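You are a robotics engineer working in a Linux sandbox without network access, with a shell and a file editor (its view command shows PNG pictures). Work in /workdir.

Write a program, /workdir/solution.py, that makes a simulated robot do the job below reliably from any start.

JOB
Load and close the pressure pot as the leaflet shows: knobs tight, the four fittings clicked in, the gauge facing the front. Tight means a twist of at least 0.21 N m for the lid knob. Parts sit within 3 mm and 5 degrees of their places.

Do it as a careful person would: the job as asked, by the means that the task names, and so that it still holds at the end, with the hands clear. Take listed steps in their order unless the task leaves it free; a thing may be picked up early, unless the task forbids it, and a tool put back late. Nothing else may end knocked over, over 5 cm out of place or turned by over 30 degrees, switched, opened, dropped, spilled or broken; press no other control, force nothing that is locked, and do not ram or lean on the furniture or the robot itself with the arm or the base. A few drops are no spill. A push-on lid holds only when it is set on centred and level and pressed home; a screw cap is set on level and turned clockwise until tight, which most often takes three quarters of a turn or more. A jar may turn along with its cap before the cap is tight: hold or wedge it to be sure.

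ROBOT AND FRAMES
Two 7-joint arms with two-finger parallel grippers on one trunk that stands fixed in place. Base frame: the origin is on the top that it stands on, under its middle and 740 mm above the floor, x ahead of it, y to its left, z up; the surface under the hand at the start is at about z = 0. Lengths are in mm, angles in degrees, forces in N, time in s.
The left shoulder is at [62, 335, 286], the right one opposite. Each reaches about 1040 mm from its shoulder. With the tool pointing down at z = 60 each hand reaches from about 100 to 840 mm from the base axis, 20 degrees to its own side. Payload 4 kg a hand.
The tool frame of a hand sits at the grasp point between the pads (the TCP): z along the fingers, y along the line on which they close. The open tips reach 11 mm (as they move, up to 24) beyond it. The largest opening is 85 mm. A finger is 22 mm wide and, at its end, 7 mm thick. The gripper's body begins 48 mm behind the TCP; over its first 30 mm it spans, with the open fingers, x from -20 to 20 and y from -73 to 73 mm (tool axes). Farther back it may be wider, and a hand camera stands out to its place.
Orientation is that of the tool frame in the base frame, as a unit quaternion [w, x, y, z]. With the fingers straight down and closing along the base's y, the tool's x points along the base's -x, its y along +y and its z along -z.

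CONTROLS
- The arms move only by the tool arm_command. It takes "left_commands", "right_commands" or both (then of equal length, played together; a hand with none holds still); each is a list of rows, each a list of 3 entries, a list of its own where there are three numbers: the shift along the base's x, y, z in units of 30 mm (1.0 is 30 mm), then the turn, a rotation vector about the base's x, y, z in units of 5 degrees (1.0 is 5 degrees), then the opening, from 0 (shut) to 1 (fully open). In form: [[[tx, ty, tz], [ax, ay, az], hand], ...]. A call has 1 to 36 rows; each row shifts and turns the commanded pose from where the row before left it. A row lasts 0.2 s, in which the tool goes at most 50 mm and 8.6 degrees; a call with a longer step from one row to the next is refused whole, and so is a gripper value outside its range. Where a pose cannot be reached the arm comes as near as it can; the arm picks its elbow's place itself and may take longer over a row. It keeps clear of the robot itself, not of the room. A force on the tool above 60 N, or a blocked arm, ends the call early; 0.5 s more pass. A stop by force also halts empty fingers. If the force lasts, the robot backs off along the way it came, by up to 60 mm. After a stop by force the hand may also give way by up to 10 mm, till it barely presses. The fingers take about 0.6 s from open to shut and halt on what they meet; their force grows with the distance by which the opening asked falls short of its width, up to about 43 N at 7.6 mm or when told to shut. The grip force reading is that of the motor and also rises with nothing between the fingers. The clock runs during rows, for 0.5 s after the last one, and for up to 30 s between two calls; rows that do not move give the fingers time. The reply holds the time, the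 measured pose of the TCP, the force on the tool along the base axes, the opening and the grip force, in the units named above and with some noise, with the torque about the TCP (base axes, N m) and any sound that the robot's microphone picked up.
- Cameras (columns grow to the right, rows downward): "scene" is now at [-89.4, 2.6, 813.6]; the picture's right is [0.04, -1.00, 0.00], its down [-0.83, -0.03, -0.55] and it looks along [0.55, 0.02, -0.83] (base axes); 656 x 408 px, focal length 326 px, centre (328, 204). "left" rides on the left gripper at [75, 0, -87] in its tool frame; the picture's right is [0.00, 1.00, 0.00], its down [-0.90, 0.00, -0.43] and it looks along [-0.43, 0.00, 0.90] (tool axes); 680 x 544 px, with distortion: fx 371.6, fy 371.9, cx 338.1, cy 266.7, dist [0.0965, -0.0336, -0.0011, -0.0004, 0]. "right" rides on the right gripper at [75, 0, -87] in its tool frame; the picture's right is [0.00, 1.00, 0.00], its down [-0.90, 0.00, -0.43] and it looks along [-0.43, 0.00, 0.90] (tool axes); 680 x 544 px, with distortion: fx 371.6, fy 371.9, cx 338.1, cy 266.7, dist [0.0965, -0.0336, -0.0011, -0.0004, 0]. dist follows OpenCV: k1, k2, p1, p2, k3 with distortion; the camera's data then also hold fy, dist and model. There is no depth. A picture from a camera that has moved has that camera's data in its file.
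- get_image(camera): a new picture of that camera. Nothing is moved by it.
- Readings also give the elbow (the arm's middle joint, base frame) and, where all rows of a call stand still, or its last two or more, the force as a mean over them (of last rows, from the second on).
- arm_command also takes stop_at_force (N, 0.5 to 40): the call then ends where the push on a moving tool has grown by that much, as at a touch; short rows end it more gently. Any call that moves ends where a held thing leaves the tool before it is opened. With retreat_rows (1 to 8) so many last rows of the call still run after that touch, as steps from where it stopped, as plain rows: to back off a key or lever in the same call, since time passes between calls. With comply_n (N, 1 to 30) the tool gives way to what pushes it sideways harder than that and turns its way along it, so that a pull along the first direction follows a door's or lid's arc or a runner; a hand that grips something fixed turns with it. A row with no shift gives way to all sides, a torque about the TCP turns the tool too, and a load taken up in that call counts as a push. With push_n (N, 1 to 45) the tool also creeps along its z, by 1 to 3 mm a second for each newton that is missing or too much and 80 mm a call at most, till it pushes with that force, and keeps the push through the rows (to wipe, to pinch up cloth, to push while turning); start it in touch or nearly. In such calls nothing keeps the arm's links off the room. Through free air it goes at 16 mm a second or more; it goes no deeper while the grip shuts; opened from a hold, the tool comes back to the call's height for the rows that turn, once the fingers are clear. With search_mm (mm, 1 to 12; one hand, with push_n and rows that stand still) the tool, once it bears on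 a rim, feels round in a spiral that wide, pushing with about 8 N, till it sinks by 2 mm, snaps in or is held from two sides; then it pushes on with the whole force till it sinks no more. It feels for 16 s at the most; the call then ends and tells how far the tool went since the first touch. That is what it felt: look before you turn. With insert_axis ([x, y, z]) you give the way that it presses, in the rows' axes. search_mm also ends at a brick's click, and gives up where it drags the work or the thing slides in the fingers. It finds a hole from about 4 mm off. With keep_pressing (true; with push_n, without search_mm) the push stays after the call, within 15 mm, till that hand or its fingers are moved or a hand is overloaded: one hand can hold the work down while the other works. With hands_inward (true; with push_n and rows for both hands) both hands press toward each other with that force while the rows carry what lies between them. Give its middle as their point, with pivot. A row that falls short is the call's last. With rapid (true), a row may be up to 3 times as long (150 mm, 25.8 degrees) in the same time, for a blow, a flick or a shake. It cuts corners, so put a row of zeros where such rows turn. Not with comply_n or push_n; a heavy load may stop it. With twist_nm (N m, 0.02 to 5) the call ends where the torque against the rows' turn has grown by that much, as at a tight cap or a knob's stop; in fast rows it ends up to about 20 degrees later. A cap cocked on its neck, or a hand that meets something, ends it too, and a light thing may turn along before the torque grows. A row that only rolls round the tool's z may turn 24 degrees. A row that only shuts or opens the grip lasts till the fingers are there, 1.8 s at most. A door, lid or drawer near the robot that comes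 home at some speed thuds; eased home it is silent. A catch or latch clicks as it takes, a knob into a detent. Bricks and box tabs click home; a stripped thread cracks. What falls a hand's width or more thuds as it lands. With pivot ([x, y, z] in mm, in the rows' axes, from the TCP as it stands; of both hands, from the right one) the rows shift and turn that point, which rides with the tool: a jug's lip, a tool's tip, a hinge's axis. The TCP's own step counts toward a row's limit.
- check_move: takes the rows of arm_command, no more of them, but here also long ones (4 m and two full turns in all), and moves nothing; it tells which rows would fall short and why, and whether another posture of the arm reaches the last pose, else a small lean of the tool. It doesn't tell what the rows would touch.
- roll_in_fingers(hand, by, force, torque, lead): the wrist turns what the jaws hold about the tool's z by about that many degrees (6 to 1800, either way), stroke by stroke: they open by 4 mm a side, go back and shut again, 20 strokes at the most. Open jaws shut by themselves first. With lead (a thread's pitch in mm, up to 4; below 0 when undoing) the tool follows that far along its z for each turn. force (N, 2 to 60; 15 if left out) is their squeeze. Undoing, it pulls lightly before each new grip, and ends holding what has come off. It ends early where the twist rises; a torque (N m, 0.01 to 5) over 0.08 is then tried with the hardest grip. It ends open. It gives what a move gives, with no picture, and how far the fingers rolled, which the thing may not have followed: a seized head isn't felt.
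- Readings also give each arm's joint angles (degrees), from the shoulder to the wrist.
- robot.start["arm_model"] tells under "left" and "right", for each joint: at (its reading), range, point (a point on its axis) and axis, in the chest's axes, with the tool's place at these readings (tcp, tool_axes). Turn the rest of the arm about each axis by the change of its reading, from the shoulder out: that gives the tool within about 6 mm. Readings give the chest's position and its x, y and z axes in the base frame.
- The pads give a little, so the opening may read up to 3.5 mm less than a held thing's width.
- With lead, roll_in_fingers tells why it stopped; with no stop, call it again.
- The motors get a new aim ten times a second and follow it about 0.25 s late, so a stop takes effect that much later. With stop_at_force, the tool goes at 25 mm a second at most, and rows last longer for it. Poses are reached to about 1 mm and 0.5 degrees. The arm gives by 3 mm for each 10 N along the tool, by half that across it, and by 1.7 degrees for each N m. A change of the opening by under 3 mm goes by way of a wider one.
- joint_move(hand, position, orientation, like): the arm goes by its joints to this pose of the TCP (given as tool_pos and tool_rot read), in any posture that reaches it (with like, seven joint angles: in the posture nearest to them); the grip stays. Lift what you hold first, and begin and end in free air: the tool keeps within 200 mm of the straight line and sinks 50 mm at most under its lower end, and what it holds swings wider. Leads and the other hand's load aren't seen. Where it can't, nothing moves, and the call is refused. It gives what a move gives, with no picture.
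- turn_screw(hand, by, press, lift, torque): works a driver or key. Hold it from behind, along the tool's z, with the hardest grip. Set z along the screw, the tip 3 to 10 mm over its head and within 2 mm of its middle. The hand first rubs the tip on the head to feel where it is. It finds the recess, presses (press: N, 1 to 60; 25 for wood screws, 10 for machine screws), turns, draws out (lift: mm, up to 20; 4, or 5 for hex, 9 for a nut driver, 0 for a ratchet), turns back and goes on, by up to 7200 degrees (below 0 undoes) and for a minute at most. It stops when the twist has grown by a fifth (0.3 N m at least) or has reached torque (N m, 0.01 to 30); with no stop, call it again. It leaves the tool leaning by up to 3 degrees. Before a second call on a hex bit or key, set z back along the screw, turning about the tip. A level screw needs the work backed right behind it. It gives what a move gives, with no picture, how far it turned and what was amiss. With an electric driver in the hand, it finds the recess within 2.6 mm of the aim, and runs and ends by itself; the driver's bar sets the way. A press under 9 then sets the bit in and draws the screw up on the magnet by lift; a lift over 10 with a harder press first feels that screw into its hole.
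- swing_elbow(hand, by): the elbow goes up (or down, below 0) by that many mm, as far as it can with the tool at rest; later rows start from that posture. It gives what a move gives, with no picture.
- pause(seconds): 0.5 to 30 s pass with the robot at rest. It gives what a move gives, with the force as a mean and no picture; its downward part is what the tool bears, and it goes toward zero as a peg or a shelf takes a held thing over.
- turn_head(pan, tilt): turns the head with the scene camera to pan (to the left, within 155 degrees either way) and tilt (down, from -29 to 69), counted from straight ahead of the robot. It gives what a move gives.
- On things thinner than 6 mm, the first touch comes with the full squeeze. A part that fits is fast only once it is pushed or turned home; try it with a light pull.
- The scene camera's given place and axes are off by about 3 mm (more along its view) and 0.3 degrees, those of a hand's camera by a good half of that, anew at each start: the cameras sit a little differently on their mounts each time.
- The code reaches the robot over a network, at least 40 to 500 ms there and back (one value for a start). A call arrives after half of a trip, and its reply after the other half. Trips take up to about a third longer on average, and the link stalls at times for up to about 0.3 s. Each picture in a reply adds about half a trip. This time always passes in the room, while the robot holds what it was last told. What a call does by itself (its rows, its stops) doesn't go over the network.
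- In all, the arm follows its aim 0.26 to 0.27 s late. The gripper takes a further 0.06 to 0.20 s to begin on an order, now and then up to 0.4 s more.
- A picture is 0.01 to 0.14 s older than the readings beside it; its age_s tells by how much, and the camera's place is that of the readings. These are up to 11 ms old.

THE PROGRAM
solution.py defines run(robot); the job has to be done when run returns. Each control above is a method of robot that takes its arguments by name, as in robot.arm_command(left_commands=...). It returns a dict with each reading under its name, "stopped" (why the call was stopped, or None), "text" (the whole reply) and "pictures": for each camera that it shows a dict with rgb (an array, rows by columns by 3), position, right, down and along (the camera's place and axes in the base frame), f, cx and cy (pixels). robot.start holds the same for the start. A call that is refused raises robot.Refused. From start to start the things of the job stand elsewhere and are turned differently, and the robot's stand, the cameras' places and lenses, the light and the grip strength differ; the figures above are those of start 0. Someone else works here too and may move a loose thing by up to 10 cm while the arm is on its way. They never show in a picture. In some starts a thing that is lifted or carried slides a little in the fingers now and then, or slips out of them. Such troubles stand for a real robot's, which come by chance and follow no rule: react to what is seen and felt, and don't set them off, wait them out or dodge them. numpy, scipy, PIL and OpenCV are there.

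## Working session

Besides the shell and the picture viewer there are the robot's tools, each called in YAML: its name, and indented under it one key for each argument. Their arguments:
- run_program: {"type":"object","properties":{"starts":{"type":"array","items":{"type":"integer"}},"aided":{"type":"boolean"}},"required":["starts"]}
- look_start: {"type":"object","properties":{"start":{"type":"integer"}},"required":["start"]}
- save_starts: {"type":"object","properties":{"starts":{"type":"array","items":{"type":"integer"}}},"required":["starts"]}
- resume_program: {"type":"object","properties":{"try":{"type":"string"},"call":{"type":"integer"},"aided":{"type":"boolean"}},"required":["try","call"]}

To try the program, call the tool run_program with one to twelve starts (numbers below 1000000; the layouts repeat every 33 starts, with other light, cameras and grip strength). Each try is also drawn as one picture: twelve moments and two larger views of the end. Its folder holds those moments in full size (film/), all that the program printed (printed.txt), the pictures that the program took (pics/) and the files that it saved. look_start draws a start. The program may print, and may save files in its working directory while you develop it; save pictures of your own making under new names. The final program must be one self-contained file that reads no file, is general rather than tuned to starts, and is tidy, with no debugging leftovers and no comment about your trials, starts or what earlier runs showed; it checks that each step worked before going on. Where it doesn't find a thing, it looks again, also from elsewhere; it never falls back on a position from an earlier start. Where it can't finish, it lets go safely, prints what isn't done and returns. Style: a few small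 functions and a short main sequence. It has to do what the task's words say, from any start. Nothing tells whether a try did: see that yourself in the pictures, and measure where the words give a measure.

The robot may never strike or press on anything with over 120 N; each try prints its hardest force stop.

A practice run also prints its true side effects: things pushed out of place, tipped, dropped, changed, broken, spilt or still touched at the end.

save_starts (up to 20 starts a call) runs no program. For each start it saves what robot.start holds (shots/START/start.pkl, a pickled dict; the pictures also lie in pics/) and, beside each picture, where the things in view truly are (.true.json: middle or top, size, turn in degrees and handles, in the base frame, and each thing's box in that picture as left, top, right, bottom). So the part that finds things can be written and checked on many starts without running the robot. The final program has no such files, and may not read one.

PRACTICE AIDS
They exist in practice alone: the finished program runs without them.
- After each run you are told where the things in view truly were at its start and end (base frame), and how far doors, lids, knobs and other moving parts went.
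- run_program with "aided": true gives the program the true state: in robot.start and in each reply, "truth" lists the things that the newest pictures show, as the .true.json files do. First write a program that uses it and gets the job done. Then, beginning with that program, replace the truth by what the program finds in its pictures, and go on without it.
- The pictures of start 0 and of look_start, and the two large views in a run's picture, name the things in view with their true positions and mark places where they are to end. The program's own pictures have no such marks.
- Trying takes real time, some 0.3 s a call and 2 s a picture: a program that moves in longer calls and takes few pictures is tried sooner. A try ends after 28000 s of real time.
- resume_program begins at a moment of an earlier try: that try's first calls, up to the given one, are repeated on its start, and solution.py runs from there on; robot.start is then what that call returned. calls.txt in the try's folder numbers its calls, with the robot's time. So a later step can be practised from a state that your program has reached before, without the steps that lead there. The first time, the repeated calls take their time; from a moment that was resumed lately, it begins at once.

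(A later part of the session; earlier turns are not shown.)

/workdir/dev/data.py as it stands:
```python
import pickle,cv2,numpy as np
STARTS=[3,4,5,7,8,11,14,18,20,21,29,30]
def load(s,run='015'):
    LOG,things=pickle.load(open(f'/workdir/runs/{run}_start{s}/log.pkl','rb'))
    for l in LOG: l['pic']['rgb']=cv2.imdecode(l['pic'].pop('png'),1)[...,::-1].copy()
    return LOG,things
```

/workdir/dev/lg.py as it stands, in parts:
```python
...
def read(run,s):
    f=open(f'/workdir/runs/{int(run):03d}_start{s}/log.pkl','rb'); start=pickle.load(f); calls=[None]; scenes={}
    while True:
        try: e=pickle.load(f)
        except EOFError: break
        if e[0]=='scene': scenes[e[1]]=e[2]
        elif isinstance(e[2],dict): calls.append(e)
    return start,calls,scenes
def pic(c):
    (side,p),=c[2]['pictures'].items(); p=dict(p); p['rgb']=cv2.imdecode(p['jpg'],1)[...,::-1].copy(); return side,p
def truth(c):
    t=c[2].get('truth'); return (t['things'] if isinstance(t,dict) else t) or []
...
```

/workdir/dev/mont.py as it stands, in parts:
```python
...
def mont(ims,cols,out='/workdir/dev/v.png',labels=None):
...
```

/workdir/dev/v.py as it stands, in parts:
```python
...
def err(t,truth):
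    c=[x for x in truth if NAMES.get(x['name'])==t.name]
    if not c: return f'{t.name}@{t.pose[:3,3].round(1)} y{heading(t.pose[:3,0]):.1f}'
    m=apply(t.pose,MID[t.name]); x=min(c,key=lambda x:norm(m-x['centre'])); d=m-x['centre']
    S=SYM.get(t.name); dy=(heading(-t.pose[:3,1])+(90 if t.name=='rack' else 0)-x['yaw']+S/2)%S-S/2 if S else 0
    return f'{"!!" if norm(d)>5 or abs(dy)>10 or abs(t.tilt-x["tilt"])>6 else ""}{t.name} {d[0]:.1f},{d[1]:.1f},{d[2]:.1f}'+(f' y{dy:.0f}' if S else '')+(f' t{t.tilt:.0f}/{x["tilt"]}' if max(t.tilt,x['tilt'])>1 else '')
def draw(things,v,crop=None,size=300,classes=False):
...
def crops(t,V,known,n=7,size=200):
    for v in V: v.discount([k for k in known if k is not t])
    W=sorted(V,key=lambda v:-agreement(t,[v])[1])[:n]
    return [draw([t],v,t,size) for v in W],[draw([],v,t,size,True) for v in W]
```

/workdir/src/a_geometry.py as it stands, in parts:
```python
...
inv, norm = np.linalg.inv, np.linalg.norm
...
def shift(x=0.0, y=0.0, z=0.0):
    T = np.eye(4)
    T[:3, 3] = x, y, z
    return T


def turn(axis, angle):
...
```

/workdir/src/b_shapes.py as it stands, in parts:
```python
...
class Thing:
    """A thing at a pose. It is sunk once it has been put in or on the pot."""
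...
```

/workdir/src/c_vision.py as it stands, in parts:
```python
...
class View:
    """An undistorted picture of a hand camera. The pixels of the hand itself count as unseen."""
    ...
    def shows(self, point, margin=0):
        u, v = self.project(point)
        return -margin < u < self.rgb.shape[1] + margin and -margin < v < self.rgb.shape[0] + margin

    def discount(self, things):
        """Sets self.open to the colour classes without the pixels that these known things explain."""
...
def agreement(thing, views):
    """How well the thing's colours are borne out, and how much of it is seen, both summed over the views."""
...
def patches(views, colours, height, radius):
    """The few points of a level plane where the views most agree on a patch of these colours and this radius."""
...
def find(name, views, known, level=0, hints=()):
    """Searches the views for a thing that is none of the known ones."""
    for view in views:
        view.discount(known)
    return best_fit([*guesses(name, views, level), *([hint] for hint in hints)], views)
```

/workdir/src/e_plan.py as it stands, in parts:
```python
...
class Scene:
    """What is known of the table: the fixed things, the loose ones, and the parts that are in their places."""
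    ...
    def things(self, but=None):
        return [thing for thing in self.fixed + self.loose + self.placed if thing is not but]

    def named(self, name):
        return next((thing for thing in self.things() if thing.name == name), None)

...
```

```bash
cd /workdir/dev; cat v.py; python3 - <<'E'
import lg
st,C,S=lg.read(17,3)
print(st.keys())
for t in lg.truth(C[493])[:4]: print(t)
print(C[493][2].keys(), C[493][2]['pictures']['left'].keys() if 'left' in C[493][2]['pictures'] else '')
print(C[492][2]['text'][:1500])
E
```

```text
import sys,time,os,types
for f in ('a_geometry','b_shapes','c_vision','d_arm','e_plan','f_job'): exec(compile(open(f'/workdir/src/{f}.py').read(),f'/workdir/src/{f}.py','exec'))
np.set_printoptions(suppress=True,linewidth=200)
from data import *; from mont import mont
cv2.setNumThreads(1)
NAMES={'sealant bottle':'bottle','neck strainer':'strainer','lid seal':'seal','pot lid':'lid','lid knob':'knob','dip tube':'tube','pressure gauge':'gauge','safety valve':'valve','air regulator':'regulator','strainer rack':'block','fittings rack':'rack','tube stand':'stand','leaflet':'leaflet'}
MID={'bottle':(0,0,56.5),'strainer':(0,0,47.5),'seal':(0,0,3.5),'lid':(-13,0,19),'knob':(0,0,11.5),'tube':(0,0,78),'gauge':(0,0,33.7),'valve':(0,0,24),'regulator':(0,0,26),'block':(0,0,43),'rack':(0,0,12.5),'stand':(0,0,70),'leaflet':(98,0,133),'rest':(0,0,6)}
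SYM={'lid':360,'knob':60,'gauge':360,'block':90,'rack':180,'leaflet':360,'rest':180}
PAL=np.array([(0,0,0),(0,0,255),(0,255,0),(255,0,160),(255,0,0),(255,128,0),(255,255,0),(170,130,0),(110,60,20),(40,40,40),(255,255,255),(140,150,160),(150,135,110),(215,200,160)],np.uint8)
def qpose(p,q):
    T=shift(*p); T[:3,:3]=Rotation.from_quat([*q[1:],q[0]]).as_matrix(); return T
def mkview(l,mount=np.eye(4)):
    s=l['side']; r=l['rep']
    return View(l['pic'],types.SimpleNamespace(side=s,mount=mount,offset=np.zeros(3),width=r[s+'_grip_width'],pose=qpose(r[s+'_tool_pos'],r[s+'_tool_rot'])))
def err(t,truth):
    c=[x for x in truth if NAMES.get(x['name'])==t.name]
    if not c: return f'{t.name}@{t.pose[:3,3].round(1)} y{heading(t.pose[:3,0]):.1f}'
    m=apply(t.pose,MID[t.name]); x=min(c,key=lambda x:norm(m-x['centre'])); d=m-x['centre']
    S=SYM.get(t.name); dy=(heading(-t.pose[:3,1])+(90 if t.name=='rack' else 0)-x['yaw']+S/2)%S-S/2 if S else 0
    return f'{"!!" if norm(d)>5 or abs(dy)>10 or abs(t.tilt-x["tilt"])>6 else ""}{t.name} {d[0]:.1f},{d[1]:.1f},{d[2]:.1f}'+(f' y{dy:.0f}' if S else '')+(f' t{t.tilt:.0f}/{x["tilt"]}' if max(t.tilt,x['tilt'])>1 else '')
def draw(things,v,crop=None,size=300,classes=False):
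    im=(PAL[v.open] if classes else v.rgb).copy(); lo=np.zeros(2); z=1
    if crop is not None:
        uv=np.vstack([u for _,u in v.layers(crop)]); c=(uv.min(0)+uv.max(0))/2; r=np.ptp(uv,axis=0).max()/2+12; lo=c-r; z=size/(2*r)
        im=cv2.warpAffine(im,np.array([[z,0,-lo[0]*z],[0,z,-lo[1]*z]]),(size,size),flags=cv2.INTER_NEAREST if classes else cv2.INTER_CUBIC)
    for t in things:
        P=outline(t,v)[0]
        if len(P):
            for u in (v.project(apply(t.pose,P))-lo)*z: cv2.circle(im,tuple(np.round(u*8).astype(int)),5,(255,0,255),-1,cv2.LINE_AA,3)
    return im
ORDER='lid seal rack block bottle stand strainer tube regulator valve gauge knob knob knob'.split()
def survey(LOG,truth,tags=('survey','pot')):
    known=[Thing('robot',np.eye(4))]; out=[]; A=[mkview(l) for l in LOG]
    views=[v for v,l in zip(A,LOG) if l['tag'] in tags]; t0=time.time()
    pot=find('pot',[v for v,l in zip(A,LOG) if l['tag']=='survey'],known); 
    for side in ('left','right'):
        arm=types.SimpleNamespace(side=side,offset=np.zeros(3))
        for v in A:
            if v.arm.side==side: v.arm=arm
        W=[v for v in views if v.arm.side==side and v.shows(pot.centre)]
        for v in W: v.discount(known)
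        arm.pot=calibrate(arm,W,pot); out.append(f'{side} {arm.pot[:3,3].round(1)} {heading(arm.pot[:3,0]):.1f} m{difference(np.eye(4),arm.mount).round(2)}')
        for v in A:
            if v.arm.side==side: v.adjust()
    known.append(Thing('pot',arm.pot))
    for n in ['leaflet']+ORDER:
        t=find(n,views,known)
        if t is None: out.append('!!MISS '+n); continue
        m,s=agreement(t,views); known.append(t); out.append(err(t,truth)+f' [{m/s:.2f} {s:.1f}]')
    out.append(f'{time.time()-t0:.0f}s')
    return known,out,A
if __name__=='__main__':
    for s in map(int,sys.argv[1:]):
        LOG,th=load(s); known,out,A=survey(LOG,th); print(s,' | '.join(out),flush=True)
        pickle.dump(([(k.name,k.pose) for k in known],[inv(v.given)@v.pose for v in A]),open(f'known{s}.pkl','wb'))
def crops(t,V,known,n=7,size=200):
    for v in V: v.discount([k for k in known if k is not t])
    W=sorted(V,key=lambda v:-agreement(t,[v])[1])[:n]
    return [draw([t],v,t,size) for v in W],[draw([],v,t,size,True) for v in W]
dict_keys(['stopped', 'text', 'time', 'left_tool_pos', 'left_tool_rot', 'left_wrist_force', 'left_torque', 'left_grip_width', 'left_grip_force', 'left_joint angles', 'left_elbow', 'right_tool_pos', 'right_tool_rot', 'right_wrist_force', 'right_torque', 'right_grip_width', 'right_grip_force', 'right_joint angles', 'right_elbow', 'chest position', 'chest axes', 'head pan, tilt', 'truth', 'arm_model'])
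{'name': 'sealant bottle', 'centre': [420.0, -30.0, 65.0], 'size': [56.0, 56.0, 113.0], 'yaw': -27.0, 'tilt': 0, 'foot_top_z': [8.0, 121.0]}
{'name': 'neck strainer', 'centre': [420.0, -28.0, 86.0], 'size': [34.0, 32.0, 95.0], 'yaw': -90.0, 'tilt': 0, 'foot_top_z': [38.0, 133.0]}
{'name': 'lid seal', 'centre': [420.0, -30.0, 132.0], 'size': [127.0, 127.0, 7.0], 'yaw': 12.0, 'tilt': 0, 'foot_top_z': [128.0, 135.0]}
{'name': 'pot lid', 'centre': [407.0, -30.0, 154.0], 'size': [173.0, 157.0, 38.0], 'yaw': -90.0, 'tilt': 0, 'foot_top_z': [135.0, 173.0]}
dict_keys(['stopped', 'text', 'taken', 'truth', 'pictures']) dict_keys(['position', 'right', 'down', 'along', 'f', 'cx', 'cy', 'fy', 'dist', 'model', 'age_s', 'jpg'])
time: 1132.5
left_tool_pos: [342.7, -31.3, 241.8]
left_tool_rot: [0.0, 0.003, 1.0, 0.002]
left_wrist_force: [0.5, 0.2, -0.3]
left_mean force: [0.2, -0.58, -1.26]
left_torque: [0.0, 0.0, 0.0]
left_grip_width: 31.5
left_grip_force: 27.9
left_joint angles: [49.6, 23.8, -3.3, 88.7, 1.6, 67.7, 127.1]
left_elbow: [173.6, 204.0, 668.8]
right_tool_pos: [300.2, -480.3, 429.8]
right_tool_rot: [-0.001, 0.706, 0.708, 0.001]
right_wrist_force: [-0.8, 0.0, 0.1]
right_mean force: [-0.19, -0.06, 0.04]
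right_torque: [-0.03, -0.01, 0.01]
right_grip_width: 18.2
right_grip_force: 0.1
right_joint angles: [-27.6, -4.1, 4.3, 87.9, 0.2, 96.2, 122.2]
right_elbow: [32.3, -319.9, 705.4]
left joints allow a turn about the tool's z of: [100.0, -360.0]
chest position: [-0.0, -0.2, 285.8]
chest axes: [[1.0, 0.0, 0.0], [0.0, 1.0, 0.0], [0.0, 0.0, 1.0]]
head pan, tilt: [-25.7, 66.4]
```

```bash
cd /workdir/dev; cat mont.py; cat > ih.py <<'E'
import lg,re,sys,cv2,numpy as np
def pairs(run,s):
    L=[(int(m[1]),m[2],m[0]) for m in re.finditer(r'\[(\d+) t\d+\] in_hand .*nominal (\w+)@.*',open(f'/workdir/runs/{run:03d}_start{s}/trace.txt').read())]
    return L
if __name__=='__main__':
    run,s=int(sys.argv[1]),int(sys.argv[2]); st,C,S=lg.read(run,s); ims=[]
    for n in map(int,sys.argv[3:]):
        side,p=lg.pic(C[n]); im=p['rgb'][120:544,120:560].copy(); cv2.putText(im,str(n),(5,20),0,.7,(255,0,255),2); ims.append(im)
    while len(ims)%4: ims.append(ims[0]*0)
    cv2.imwrite('v.png',np.vstack([np.hstack(ims[i:i+4]) for i in range(0,len(ims),4)])[...,::-1])
E
python3 ih.py 17 0 103 109 231 237 369 375 679 685 917 923 766 775
```

```text
import sys,pickle,cv2,numpy as np
def mont(ims,cols,out='/workdir/dev/v.png',labels=None):
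    h=max(i.shape[0] for i in ims); w=max(i.shape[1] for i in ims)
    rows=(len(ims)+cols-1)//cols
    M=np.zeros((rows*h,cols*w,3),np.uint8)
    for k,i in enumerate(ims):
        i=np.ascontiguousarray(i).copy()
        if labels: cv2.putText(i,str(labels[k]),(3,16),0,0.55,(255,0,255),2)
        M[k//cols*h:k//cols*h+i.shape[0],k%cols*w:k%cols*w+i.shape[1]]=i
    cv2.imwrite(out,M[...,::-1])
```

View /workdir/dev/v.png

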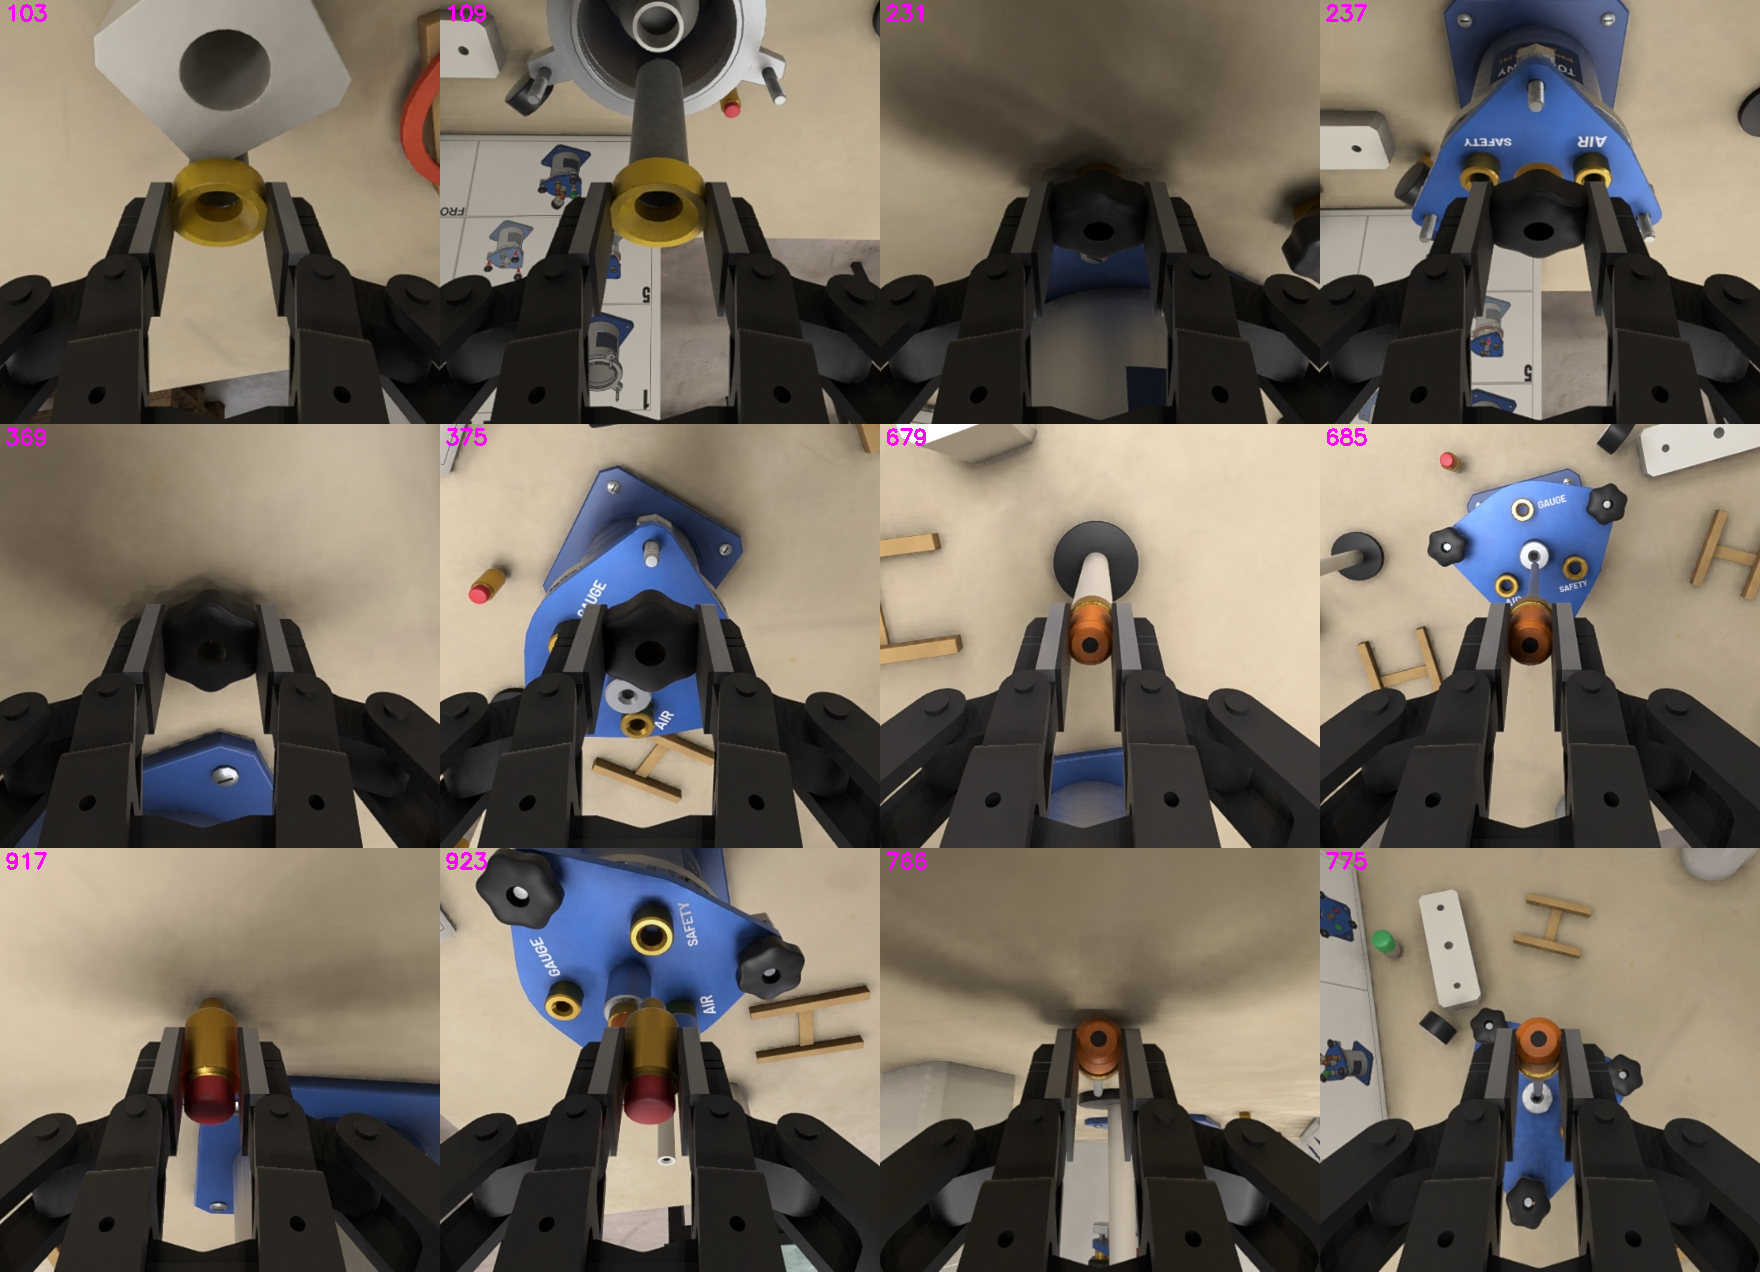

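```bash
cd /workdir/dev; cat > sl.py <<'E'
# true in-hand movement of held things, from aided logs
import lg,sys,numpy as np,re
from scipy.spatial.transform import Rotation as R
N={'sealant bottle':'bottle','neck strainer':'strainer','lid seal':'seal','pot lid':'lid','lid knob':'knob','dip tube':'tube','pressure gauge':'gauge','safety valve':'valve','air regulator':'regulator'}
def holds(run,s):
    st,C,S=lg.read(run,s); out=[]; cur=None
    for i in range(1,len(C)):
        n,k,r=C[i]
        if n=='get_image': continue
        side=k.get('hand') or ('left' if 'left_commands' in k else 'right')
        rows=k.get(side+'_commands'); shut=rows[-1][2]==0 if rows else (cur is not None)
        if not shut:
            if cur: out.append(cur)
            cur=None; continue
        p=np.array(r[side+'_tool_pos']); Q=R.from_quat(np.roll(r[side+'_tool_rot'],-1)).as_matrix()
        T=[t for t in lg.truth(C[i]) if t['name'] in N]
        if cur is None:
            if not T: continue
            t=min(T,key=lambda t:np.linalg.norm(p-t['centre'])); cur=dict(name=t['name'],rows=[])
        T=[t for t in T if t['name']==cur['name']]
        if T:
            t=min(T,key=lambda t:np.linalg.norm(p-t['centre']))
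            cur['rows'].append((i,r['time'],p,Q.T@(t['centre']-p),t['tilt'],t['yaw'],r[side+'_grip_width'],Q[2],r['stopped']))
    return out
if __name__=='__main__':
  for s in sys.argv[2:]:
    for h in holds(sys.argv[1],s):
        r=h['rows']; d=np.array([x[3]-r[0][3] for x in r])
        if np.abs(d).max()>2.2 and len(r)>2:
            print(s,N[h['name']],'up in tool',r[0][7].round(2))
            last=None
            for x,e in zip(r,d):
                if last is None or np.abs(e-last).max()>1.5 or x is r[-1]: print('    ',x[0],round(x[1]-r[0][1],1),'z',x[2][2],e.round(0),'tilt',x[4],'w',x[6],(x[8] or '')[-30:]); last=e
E
python3 sl.py 17 1 2 3 | head -150
```

```text
1 seal up in tool [-0.  0. -1.]
     159 0.0 z 37.6 [0. 0. 0.] tilt 0 w 9.6 
     163 6.9 z 316.3 [ 2. -0.  6.] tilt 3 w 8.9 
     172 32.1 z 157.0 [1. 0. 4.] tilt 1 w 8.9 
1 lid up in tool [ 0.  -0.1 -1. ]
     196 0.0 z 57.0 [0. 0. 0.] tilt 8 w 24.7 
     198 2.5 z 90.2 [-0.  2. -0.] tilt 9 w 24.0 
     210 52.3 z 177.0 [ 2.  2. -4.] tilt 0 w 24.0 d pose is now the measured one
1 tube up in tool [ 0. -0. -1.]
     597 0.0 z 174.1 [0. 0. 0.] tilt 0 w 16.2 
     602 14.5 z 451.9 [0. 0. 2.] tilt 0 w 15.8 
     610 32.3 z 209.3 [1. 0. 2.] tilt 0 w 15.8 , as far along as the tool got
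1 lid up in tool [-0. -0. -1.]
     630 0.0 z 207.5 [0. 0. 0.] tilt 0 w 15.9 
     632 4.2 z 345.8 [  2.  -0. 138.] tilt 0 w 15.9 
     633 6.4 z 397.4 [  3.  -2. 190.] tilt 0 w 15.9 
     634 8.1 z 451.3 [  1.  -3. 244.] tilt 0 w 15.9 
     635 9.8 z 451.3 [  1.   4. 244.] tilt 0 w 15.9 
     636 11.4 z 386.3 [  1.   3. 179.] tilt 0 w 15.9 
     638 13.4 z 355.7 [  6.   4. 148.] tilt 0 w 15.9 
     639 15.1 z 341.6 [  6.   2. 134.] tilt 0 w 15.9 
     643 27.5 z 207.7 [ 0.  3. -0.] tilt 0 w 15.9 , as far along as the tool got
1 lid up in tool [-0. -0. -1.]
     661 0.0 z 207.9 [0. 0. 0.] tilt 0 w 16.2 
     663 4.2 z 341.7 [  2.   1. 134.] tilt 0 w 16.2 
     664 6.4 z 398.7 [ -2.   1. 191.] tilt 0 w 16.2 
     665 8.0 z 451.8 [ -1.  -1. 244.] tilt 0 w 16.2 
     666 10.6 z 451.6 [  4.  -6. 244.] tilt 0 w 16.2 
     667 12.2 z 384.0 [  5.  -6. 176.] tilt 0 w 16.2 
     669 14.2 z 357.3 [  0.  -6. 150.] tilt 0 w 16.2 
     670 16.2 z 342.7 [  3.  -5. 135.] tilt 0 w 16.2 
     672 19.0 z 340.4 [  4.  -6. 133.] tilt 0 w 16.2 
     674 28.4 z 207.9 [ 3. -6.  0.] tilt 0 w 16.2 , as far along as the tool got
1 valve up in tool [ 0.1 -0.  -1. ]
     795 0.0 z 188.4 [0. 0. 0.] tilt 0 w 19.7 
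     798 4.8 z 262.5 [102.  32. 240.] tilt 90 w 0.2 d pose is now the measured one
2 lid up in tool [ 0.1 -0.  -1. ]
     249 0.0 z 52.1 [0. 0. 0.] tilt 6 w 24.9 
     255 19.7 z 258.6 [-1.  2.  1.] tilt 0 w 24.1 
     260 41.8 z 205.5 [-1.  1. -1.] tilt 0 w 24.1 
     261 58.7 z 203.6 [-1.  1. -3.] tilt 0 w 24.1 
     271 89.7 z 190.3 [-0.  1. -6.] tilt 13 w 24.1 d pose is now the measured one
     273 108.9 z 238.5 [ 4.  6. 44.] tilt 11 w 0.1 d pose is now the measured one
3 strainer up in tool [ 0.1 -0.1 -1. ]
     133 0.0 z 147.0 [0. 0. 0.] tilt 0 w 33.9 
     146 29.3 z 148.7 [-2. -2. -0.] tilt 4 w 33.9 
3 strainer up in tool [ 0. -0. -1.]
     166 0.0 z 146.1 [0. 0. 0.] tilt 0 w 32.3 
     180 36.7 z 227.5 [-3. -2. -0.] tilt 6 w 32.3 
     188 51.4 z 146.0 [-2. -2. -0.] tilt 1 w 32.3 , as far along as the tool got
3 seal up in tool [-0. -0. -1.]
     278 0.0 z 37.7 [0. 0. 0.] tilt 0 w 9.5 
     290 17.9 z 165.3 [-0. -0. 10.] tilt 0 w 0.0 d pose is now the measured one
3 seal up in tool [ 0.  0. -1.]
     381 0.0 z 156.2 [0. 0. 0.] tilt 0 w 9.6 
     389 11.6 z 183.3 [ 1. -1. 12.] tilt 11 w 7.8 
     390 13.1 z 168.2 [-1.  1. 10.] tilt 0 w 0.1 d pose is now the measured one
3 lid up in tool [-0.2 -0.1 -1. ]
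     444 0.0 z 58.0 [0. 0. 0.] tilt 6 w 26.0 
     453 17.4 z 259.4 [-0.  0.  3.] tilt 0 w 26.0 
     460 31.1 z 186.2 [-0. -1.  2.] tilt 0 w 26.0 d pose is now the measured one
3 knob up in tool [-0.  0. -1.]
     486 0.0 z 30.5 [0. 0. 0.] tilt 0 w 31.5 
     489 3.6 z 106.2 [ 1. -0. 14.] tilt 12 w 31.5 
     501 44.1 z 189.5 [ 0. -0. 12.] tilt 0 w 31.5 d pose is now the measured one
     508 56.8 z 189.2 [ 0. -0. 12.] tilt 0 w 31.5 d pose is now the measured one
```

```bash
cd /workdir; for s in 4 7; do echo "#### $s"; cut -c1-200 runs/017_start$s/trace.txt | grep -v "^ *File\|^    [a-z^~]" | awk '/strainer/{f=1} f||'$s'==7' | head -14; done; echo; grep -h -B3 -A1 "held up" runs/017_start{1,2,3,5}/trace.txt | cut -c1-210; cd dev; python3 - <<'E'
import lg,numpy as np,sl
from scipy.spatial.transform import Rotation as R
for s in (0,1,2,3,5):
    st,C,S=lg.read(17,s)
    for h in sl.holds(17,s):
        if h['name']=='pot lid' and h['rows'][0][6]>22:
            out=[]
            for x in (h['rows'][0],h['rows'][min(6,len(h['rows'])-1)]):
                r=C[x[0]][2]; k=C[x[0]][1]; side=k.get('hand') or ('left' if 'left_commands' in k else 'right')
                Q=R.from_quat(np.roll(r[side+'_tool_rot'],-1)).as_matrix(); out+=[round((np.degrees(np.arctan2(Q[1,1],Q[0,1]))-x[5])%180,1),x[6]]
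            print(s,out)
E
```

```text
#### 4
[87 t239] ===== strainer
[91 t247] located strainer@[150 374  48] t0/0 err[ 0.5  0.2 -0.5] [0.86 2.0] left wood 8
[91 t247] plan left c3.2 w33 lean 30/-30 
[104 t270] in_hand w 34.0 fit [ 1.1  0.2 -1.7 -0.2  0.3  0.1] nominal strainer@[150 374  48] t0/0 err[-0.4 -0.  -0.1] | fit 0/0 err[1.1 0.4 0.8]
[107 t277]    arm_command [160.7 376.  422.1] f [0.7 0.8 0.1] ['left hand out of reach, approached as far as the arm can: row 5 (row 5: joint 6 at its end (1 i']
[107 t277] FAILED in seat : the left arm was held up
[107 t277] put back
[111 t288]    {'stop_at_force': 5} [159.9 377.2 110.3] f [0.2 0.8 1.9] ['stopped in row 31 (left hand): touch']
[120 t303] located strainer@[151 374  48] t0/0 err[-0.4  0.4 -0.5] [0.86 2.0] left wood 7
[120 t303] plan left c3.2 w33 lean 30/-30 
[133 t326] in_hand w 33.8 fit [ 0.8 -0.4 -2.1  0.1  0.2 -0.1] nominal strainer@[150 374  47] t0/0 err[-0.6  0.  -0.8] | fit 0/0 err[0.8 0.6 0.6]
[136 t332]    arm_command [160.8 376.  422.4] f [0.1 0.4 0.1] ['left hand out of reach, approached as far as the arm can: row 5 (row 5: joint 6 at its end (1 i']
[136 t332] FAILED in seat : the left arm was held up
[136 t332] put back
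#### 7
[0 t0] overview
[49 t127] REFUSED joint_move it found no way there; nothing moved [ 47.  49.   0.  25.  17. 121.  50.]
[53 t137]    arm_command [487.8   1.3 357.3] f [-0.1  0.3 -0.3] ['left hand out of reach, approached as far as the arm can: row 5 (row 5: joint 6 at its end (1 i']
[55 t139] stock pot [479.8  70.1   0. ] 89.9 [array([ 3. ,  1.5, -1.6, -0.1,  0.2,  0.1]), array([ 0.3,  2.5, -2.1, -0.2,  0.1,  0. ])] n 15 wood 615
[55 t139] ===== bottle
[70 t221] located bottle@[ 908 -350   27] t88/0 err[ 765.5 -255.4  -30.1] [0.40 3.0] right wood 0
[90 t283] FAILED in locate : the bottle is not to be seen
[102 t317] Traceback (most recent call last):
         ~~~~^^^^^^^^^^^^^^^
           ~^^^^^^^^
                   ~~~~~~^^^^^^^^^^^^^^^^^^^^^^^^^^^^^^^^^^^^^^^^^^^^^^^^^^^^^^^^^^
           ~^^^^^^^^
                                                          ~~~~^^^^^^^^^^^^^^^^^^^^^^^^^^^^^^^^^^^^^^^^^^^^
                    ^^^^^^^^^^^^^^^^^^^^^^^^^^^^^^^^^^^^^^^^^^^^^^^^^^^^^^^^^^^

[854 t2173] plan left c22.1 w20 lean 33/-60 
[870 t2213] in_hand w 19.9 fit [-1.7  0.3  1.5 -0.1 -0.3  0.1] nominal valve@[294 -29  10] t90/90 err[-0.4 -0.  -0.2] | fit 89/90 err[ 0.2  0.9 -2.1]
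[873 t2222]    arm_command [305.2 -30.1 381.6] f [ 0.8 -0.4  0. ] ['left hand out of reach, approached as far as the arm can: row 8 (row 8: joint 6 at its end (1 i']
[873 t2222] FAILED in seat : the left arm was held up
[873 t2222] put back
--
[423 t1103] located knob@[231 121  12] t0/0 err[ 0.3 -0.1 -0.5] y1 [0.67 2.0] right wood 397
[423 t1103] plan right c1.9 w31.5 lean 0/-0 
[431 t1120]    {'stop_at_force': 8} [232.7 120.7  44.8] f [-0.3 -0.9  1.6] ['stopped in row 3 (right hand): touch']
[434 t1124] FAILED in pick : the right arm was held up
[448 t1159] located knob@[231 121  12] t0/0 err[ 0.2 -0.2 -0.5] y1 [0.73 1.9] right wood 474
--
[326 t759] located seal@[420 -31 131] t0/0 err[-0.1 -0.3 -0.6] [0.87 1.6] right wood 15
[326 t759] plan right c2.4 w10.5 lean 0/-0 
[332 t780]    {'stop_at_force': 8} [471.8  -3.5 154.2] f [-0.9  0.   0.2] ['stopped in row 6 (right hand): touch']
[335 t784] FAILED in pick : the right arm was held up
[339 t796] located seal@[420 -32 131] t0/0 err[ 0.1 -0.6 -1.2] [0.86 1.6] right wood 0
--
[701 t1817] located knob@[447  97 160] t4/0 err[-0.4 -0.1  0.6] y-1 [0.60 2.0] right wood 0
[701 t1817] plan right c1.0 w31.5 lean 4/-0 
[710 t1842] in_hand w 32.1 fit [-4.4 -0.3  1.9  0.1 -8.4 -0.1] nominal knob@[446  97 160] t4/0 err[-0.6  0.1  0.8] y-0 | fit 5/0 err[-1.6  2.5 -1.3] y-0
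[711 t1844] FAILED in pick : the right arm was held up
[711 t1844] put back
--
[721 t1868] located knob@[447  97 160] t3/0 err[-0.4 -0.   1. ] y-1 [0.65 2.0] right wood 0
[721 t1868] plan right c1.0 w31.5 lean 3/-0 
[732 t1895] in_hand w 31.8 fit [-4.3 -0.3  2.5  0.1 -5.9 -0.1] nominal knob@[447  97 160] t2/0 err[-0.3 -0.2  1.4] y-0 | fit 4/0 err[-1.6  2.6 -1.3] y-0
[733 t1897] FAILED in pick : the right arm was held up
[733 t1897] put back
0 [np.float64(89.9), 25.8, np.float64(90.4), 25.8]
1 [np.float64(15.4), 24.7, np.float64(22.1), 24.0]
2 [np.float64(14.8), 24.9, np.float64(21.4), 24.1]
2 [np.float64(0.3), 25.8, np.float64(0.3), 25.8]
3 [np.float64(44.2), 26.0, np.float64(45.6), 26.0]
5 [np.float64(30.4), 25.5, np.float64(30.0), 25.5]
```

```bash
cd /workdir/dev; cat > th.py <<'E'
# th.py RUN START from to name : tool and true places of the named things, call by call
import lg,sys,numpy as np
st,C,_=lg.read(*sys.argv[1:3]); last=None
for i in range(int(sys.argv[3]),int(sys.argv[4])+1):
    n,k,r=C[i]; side=k.get('hand') or k.get('camera') or ('left' if 'left_commands' in k else 'right')
    T=[(t['centre'],t['yaw'],t['tilt']) for t in lg.truth(C[i]) if sys.argv[5] in t['name']]
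    if n!='get_image':
        p=np.array(r[side+'_tool_pos']); T=sorted(T,key=lambda t:np.linalg.norm(p-t[0]))[:1]
        print(i,r['time'],side[0],p,'w',r[side+'_grip_width'],T if T!=last else '',(r['stopped'] or '')[:40]); last=T
E
python3 th.py 17 0 301 312 knob; python3 th.py 17 0 331 340 knob; python3 th.py 17 2 427 432 knob;  python3 th.py 17 2 408 414 knob; python3 - <<'E'
import lg; from mont import mont; import cv2
st,C,_=lg.read(17,7)
I=[i for i in range(1,56) if C[i][0]=='get_image']
mont([cv2.resize(lg.pic(C[i])[1]['rgb'],None,fx=.55,fy=.55,interpolation=cv2.INTER_AREA) for i in I],4,labels=I)
E
```

```text
301 817.8 r [287.8 -23.6 316. ] w 42.5 [([342.0, -30.0, 159.0], -30.0, 0)] 
302 820.6 r [289.1 -23.3 103.1] w 42.5  
304 823.3 r [286.9 -24.3 103.2] w 42.5  
305 827.0 r [288.5 -24.   46.6] w 42.5 [([291.0, 54.0, 12.0], -55.0, 0)] 
306 829.0 r [288.5 -25.6  32.9] w 42.5  
307 830.5 r [287.6 -24.4  33.1] w 42.5  
308 832.1 r [288.9 -24.9  32.5] w 42.5  
309 833.7 r [287.3 -23.8  32.6] w 42.5  
310 835.2 r [287.3 -23.8  32.5] w 0.0  
311 837.0 r [287.3 -23.8  32.6] w 42.6  
312 838.8 r [287.4 -23.6  47.1] w 42.6  
331 895.1 l [285.3  46.  102.7] w 42.9 [([291.0, 54.0, 12.0], -55.0, 0)] 
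332 898.9 l [286.5  47.3  45.4] w 42.9  
333 900.8 l [285.   46.7  31.6] w 42.9  
334 902.4 l [284.1  45.6  31.6] w 42.9  
335 903.9 l [285.2  45.6  30.7] w 42.9  
336 905.5 l [284.5  46.4  31.9] w 42.9  
337 907.0 l [284.5  46.4  31.8] w 36.0 [([290.0, 55.0, 12.0], -54.0, 1)] 
338 908.4 l [284.6  46.5  31.9] w 43.2 [([290.0, 54.0, 12.0], -54.0, 0)] 
339 910.1 l [284.1  46.3  46.4] w 42.7  
340 912.3 l [284.5  46.1 102. ] w 42.7  
427 1113.5 r [229.7 123.3 100.6] w 42.4 [([231.0, 121.0, 12.0], 31.0, 0)] 
429 1115.4 r [232.7 119.8 100.6] w 42.4  
430 1118.8 r [233.  119.6  44.8] w 42.4  
431 1120.0 r [232.7 120.7  44.8] w 42.4  stopped in row 3 (right hand): the force
432 1120.9 r [232.  120.2  44.8] w 42.9  
408 1064.4 r [433.3 143.  208.6] w 31.8 [([434.0, 143.0, 190.0], 149.0, 4)] 
409 1065.7 r [432.5 143.7 209.9] w 31.8 [([433.0, 144.0, 191.0], 150.0, 4)] 
410 1067.0 r [433.7 142.7 210.1] w 31.8 [([435.0, 143.0, 191.0], 149.0, 4)] 
411 1069.2 r [432.4 142.5 187. ] w 31.8 [([433.0, 142.0, 168.0], 150.0, 4)] 
412 1070.8 r [433.5 143.1 187. ] w 40.4 [([342.0, 70.0, 159.0], 30.0, 0)] 
413 1072.2 r [432.6 143.4 202.2] w 40.4  
414 1074.1 r [434.1 143.5 254.7] w 40.4  
```

View /workdir/dev/v.png

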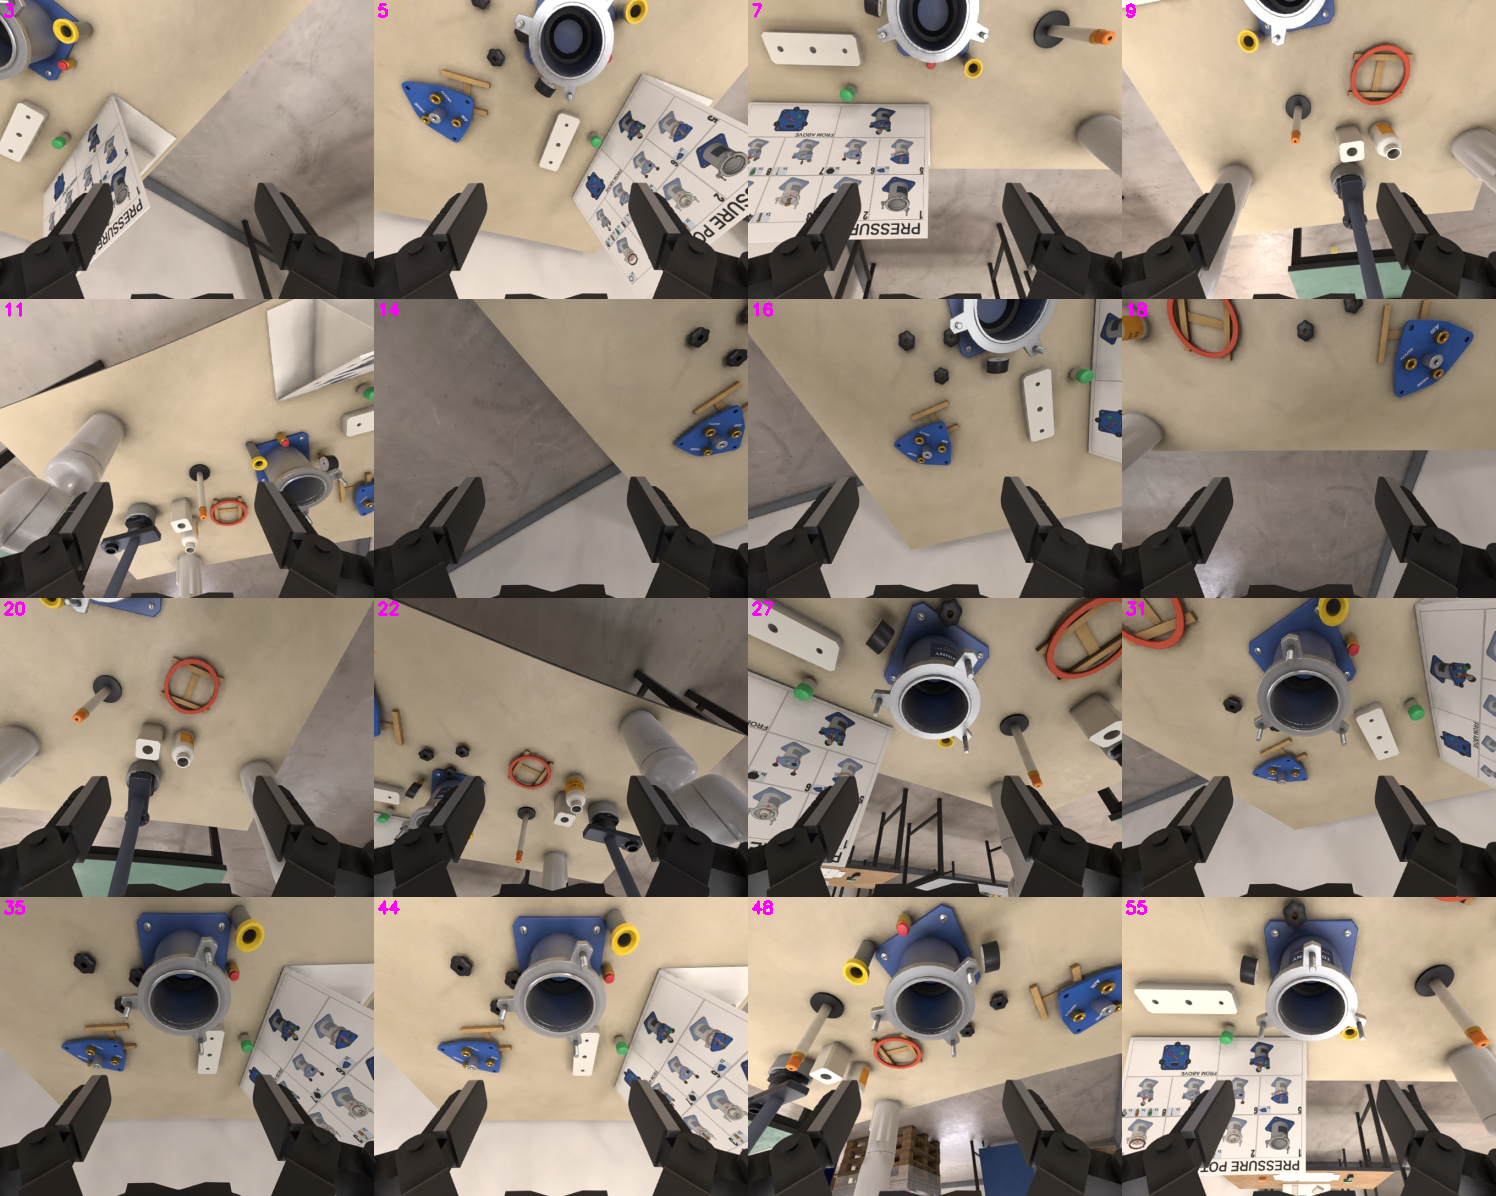

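```bash
cd /workdir/dev; python3 - <<'E'
s=open('v.py').read()
i=s.index('def mkview'); j=s.index('def err'); s=s[:i]+s[j:]
i=s.index("ORDER='lid"); j=s.index('def crops'); s=s[:i]+s[j:]
s=s.replace('from data import *; from mont import mont','import lg,pickle; from mont import mont')
s+='''
class Log:
    def __init__(L,run,s):
        L.start,L.C,L.S=lg.read(run,s); L.robot=types.SimpleNamespace(start=L.start,Refused=KeyError); L.scene=Scene(L.robot)
    def at(L,n):
        "scene as last saved before call n, arms as at call n"
        k=max([k for k in L.S if k<=n],default=None); sc=L.scene=Scene(L.robot)
        if k:
            d=L.S[k]
            for part in ('fixed','loose','placed'): setattr(sc,part,[Thing(*t) for t in d[part]])
            for a,(m,o) in zip(sc.arms,d['arms']): a.mount,a.opening=m,o
            sc.busy=sc.arms[d['busy']]; sc.wood=d['wood']
        for a in sc.arms: a.reply=L.reply(n)
        return sc
    def reply(L,n):
        while n and L.C[n][0]=='get_image': n-=1
        return L.C[n][2] if n else L.start
    def view(L,n):
        side,p=lg.pic(L.C[n]); a=L.scene.arms[side=='right']; old=a.reply; a.reply=L.reply(n); v=View(p,a); a.reply=old; v.n=n; return v
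    def views(L,a,b): return [L.view(n) for n in range(a,min(b+1,len(L.C))) if L.C[n][0]=='get_image']
    def truth(L,a,b=None):
        T={}
        for n in range(a,min((b or a)+1,len(L.C))):
            for t in lg.truth(L.C[n]): T[(t['name'],*np.round(np.array(t['centre'])/8))]=t
        return list(T.values())
'''
open('v.py','w').write(s)
E
cat > t7.py <<'E'
from v import *
L=Log(17,7); sc=L.at(55); V=L.views(1,55); T=L.truth(1,55)
print([err(t,T) for t in sc.loose])
known=[t for t in sc.things() if t.name in 'robot pot leaflet lid seal rack block'.split()]
for v in V: v.discount(known)
print(patches(V,'white',90,26))
b=Thing('bottle',shift(143,-95,0)); print(agreement(b,V),[ (v.n,agreement(b,[v]).round(2)) for v in V if v.shows(b.centre)])
a,c=crops(b,V,known,6); mont(a+c,6)
E
python3 t7.py
```

```text
['leaflet 1.1,1.7,0.0 y-0', 'lid -0.5,-0.1,-1.2 y-0 t9/9', 'seal 0.1,0.8,-0.5', 'rack -0.0,-0.3,-0.5 y-0', 'block 0.3,0.5,-0.0 y-0', '!!bottle 718.8,-257.8,-29.0 t90/0', 'stand 0.2,0.9,0.0', 'strainer -0.4,0.7,-0.5', 'tube 0.6,0.6,-0.0', 'regulator -0.2,-0.1,-0.0', 'valve -0.4,0.1,-0.0', 'gauge -0.2,-0.1,-0.3 y-0', 'knob -0.3,-0.2,-0.5 y0', 'knob 0.1,0.0,-0.5 y1', '!!knob 0.4,-6.8,-3.1 y-14 t60/0']
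[[ 150.  -90.   90.]
 [ 771. -357.   90.]
 [ 363.  531.   90.]
 [ 408.  663.   90.]
 [ 987.    9.   90.]
 [ 642. -621.   90.]]
[2.3 3.4] [(9, array([0.7, 1. ])), (11, array([0.5, 0.6])), (20, array([0.7, 1. ])), (22, array([0.4, 0.6])), (48, array([0. , 0.1]))]
```

View /workdir/dev/v.png

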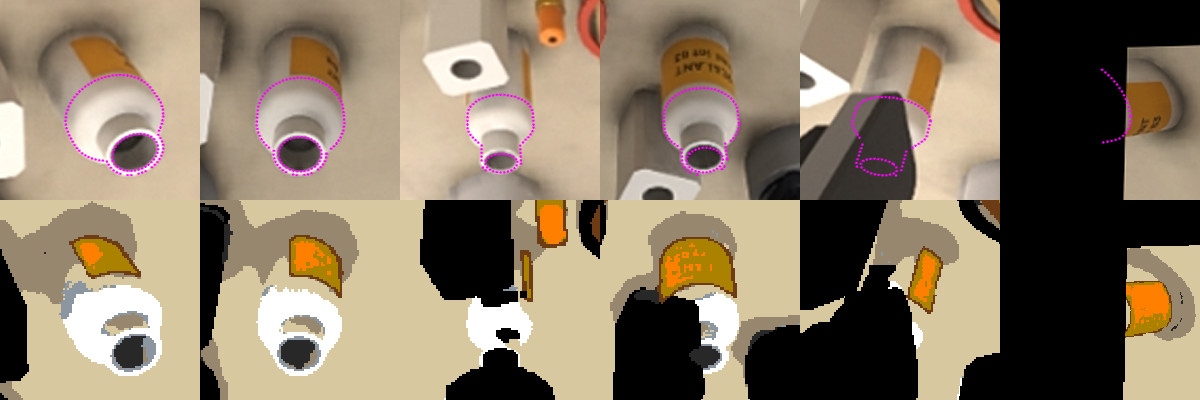

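```bash
cd /workdir/dev; cat > t7.py <<'E'
from v import *
ims=[]
L=Log(17,0); sc=L.at(636); V=L.views(623,636); T=L.truth(623,636); print([v.n for v in V])
g=sc.named('tube'); print(err(g,T)); sc.loose.remove(g)
print(err(sc.named('stand'),T))
for v in V: v.discount(sc.things())
print([agreement(g,[v]).round(2) for v in V]); t=find('tube',V[:2],sc.things(),hints=[g]); print(t and err(t,T))
ims+=[draw([g],v,g,240) for v in V[:2]]+[draw([],v,g,240,True) for v in V[:2]]
sc=L.at(321); V=L.views(314,321); k=Thing('knob',shift(291,54,0)@turn('z',35))
ims+=[draw([k],v,k,240) for v in V[-2:]]+[draw([],v,k,240,True) for v in V[-2:]]
L=Log(17,2); L.at(428); ims+=[cv2.resize(L.view(428).rgb[:,68:612],(240,240),interpolation=cv2.INTER_AREA)]
print([(t['name'],t['centre'],t['yaw']) for t in L.truth(428) if norm(np.array(t['centre'][:2])-(231,121))<130],L.reply(431)['right_tool_rot'])
L=Log(17,7); L.at(70); V=L.views(56,70);ims+=[cv2.resize(v.rgb[:,68:612],(240,240),interpolation=cv2.INTER_AREA) for v in V]
mont(ims,4)
E
python3 t7.py; grep -E "^\[(501|508) " ../runs/017_start3/trace.txt | cut -c1-330
```

```text
[628, 632, 636]
!!tube -48.0,320.2,-82.5 t88/0
stand -0.7,0.0,-0.0
[array([-0.2,  1. ]), array([-0.2,  1. ]), array([-0.2,  1. ])]
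None
[('lid knob', [231.0, 121.0, 12.0], 31.0), ('lid knob', [342.0, 70.0, 159.0], 30.0), ('lid knob', [248.0, 154.0, 12.0], 0.0)] [0.004, -0.008, 1.0, 0.001]
[501 t1166]    {'push_n': 18} [339.4 -30.7 189.5] f [-1.3 -0.1  1.9] ['the left tool went since the first touch: [0.0, -0.7, -0.6]', 'stopped in row 4 (left hand): it sank and bears again, or is held from two sides']
[508 t1179]    {'push_n': 18} [337.6 -29.9 189.2] f [0.4 0.7 1.6] ['the left tool went since the first touch: [5.3, -0.1, -13.2]', 'stopped in row 4 (left hand): it sank and bears again, or is held from two sides']
[508 t1179] seated [ 6.   0.1 -4.5]
```

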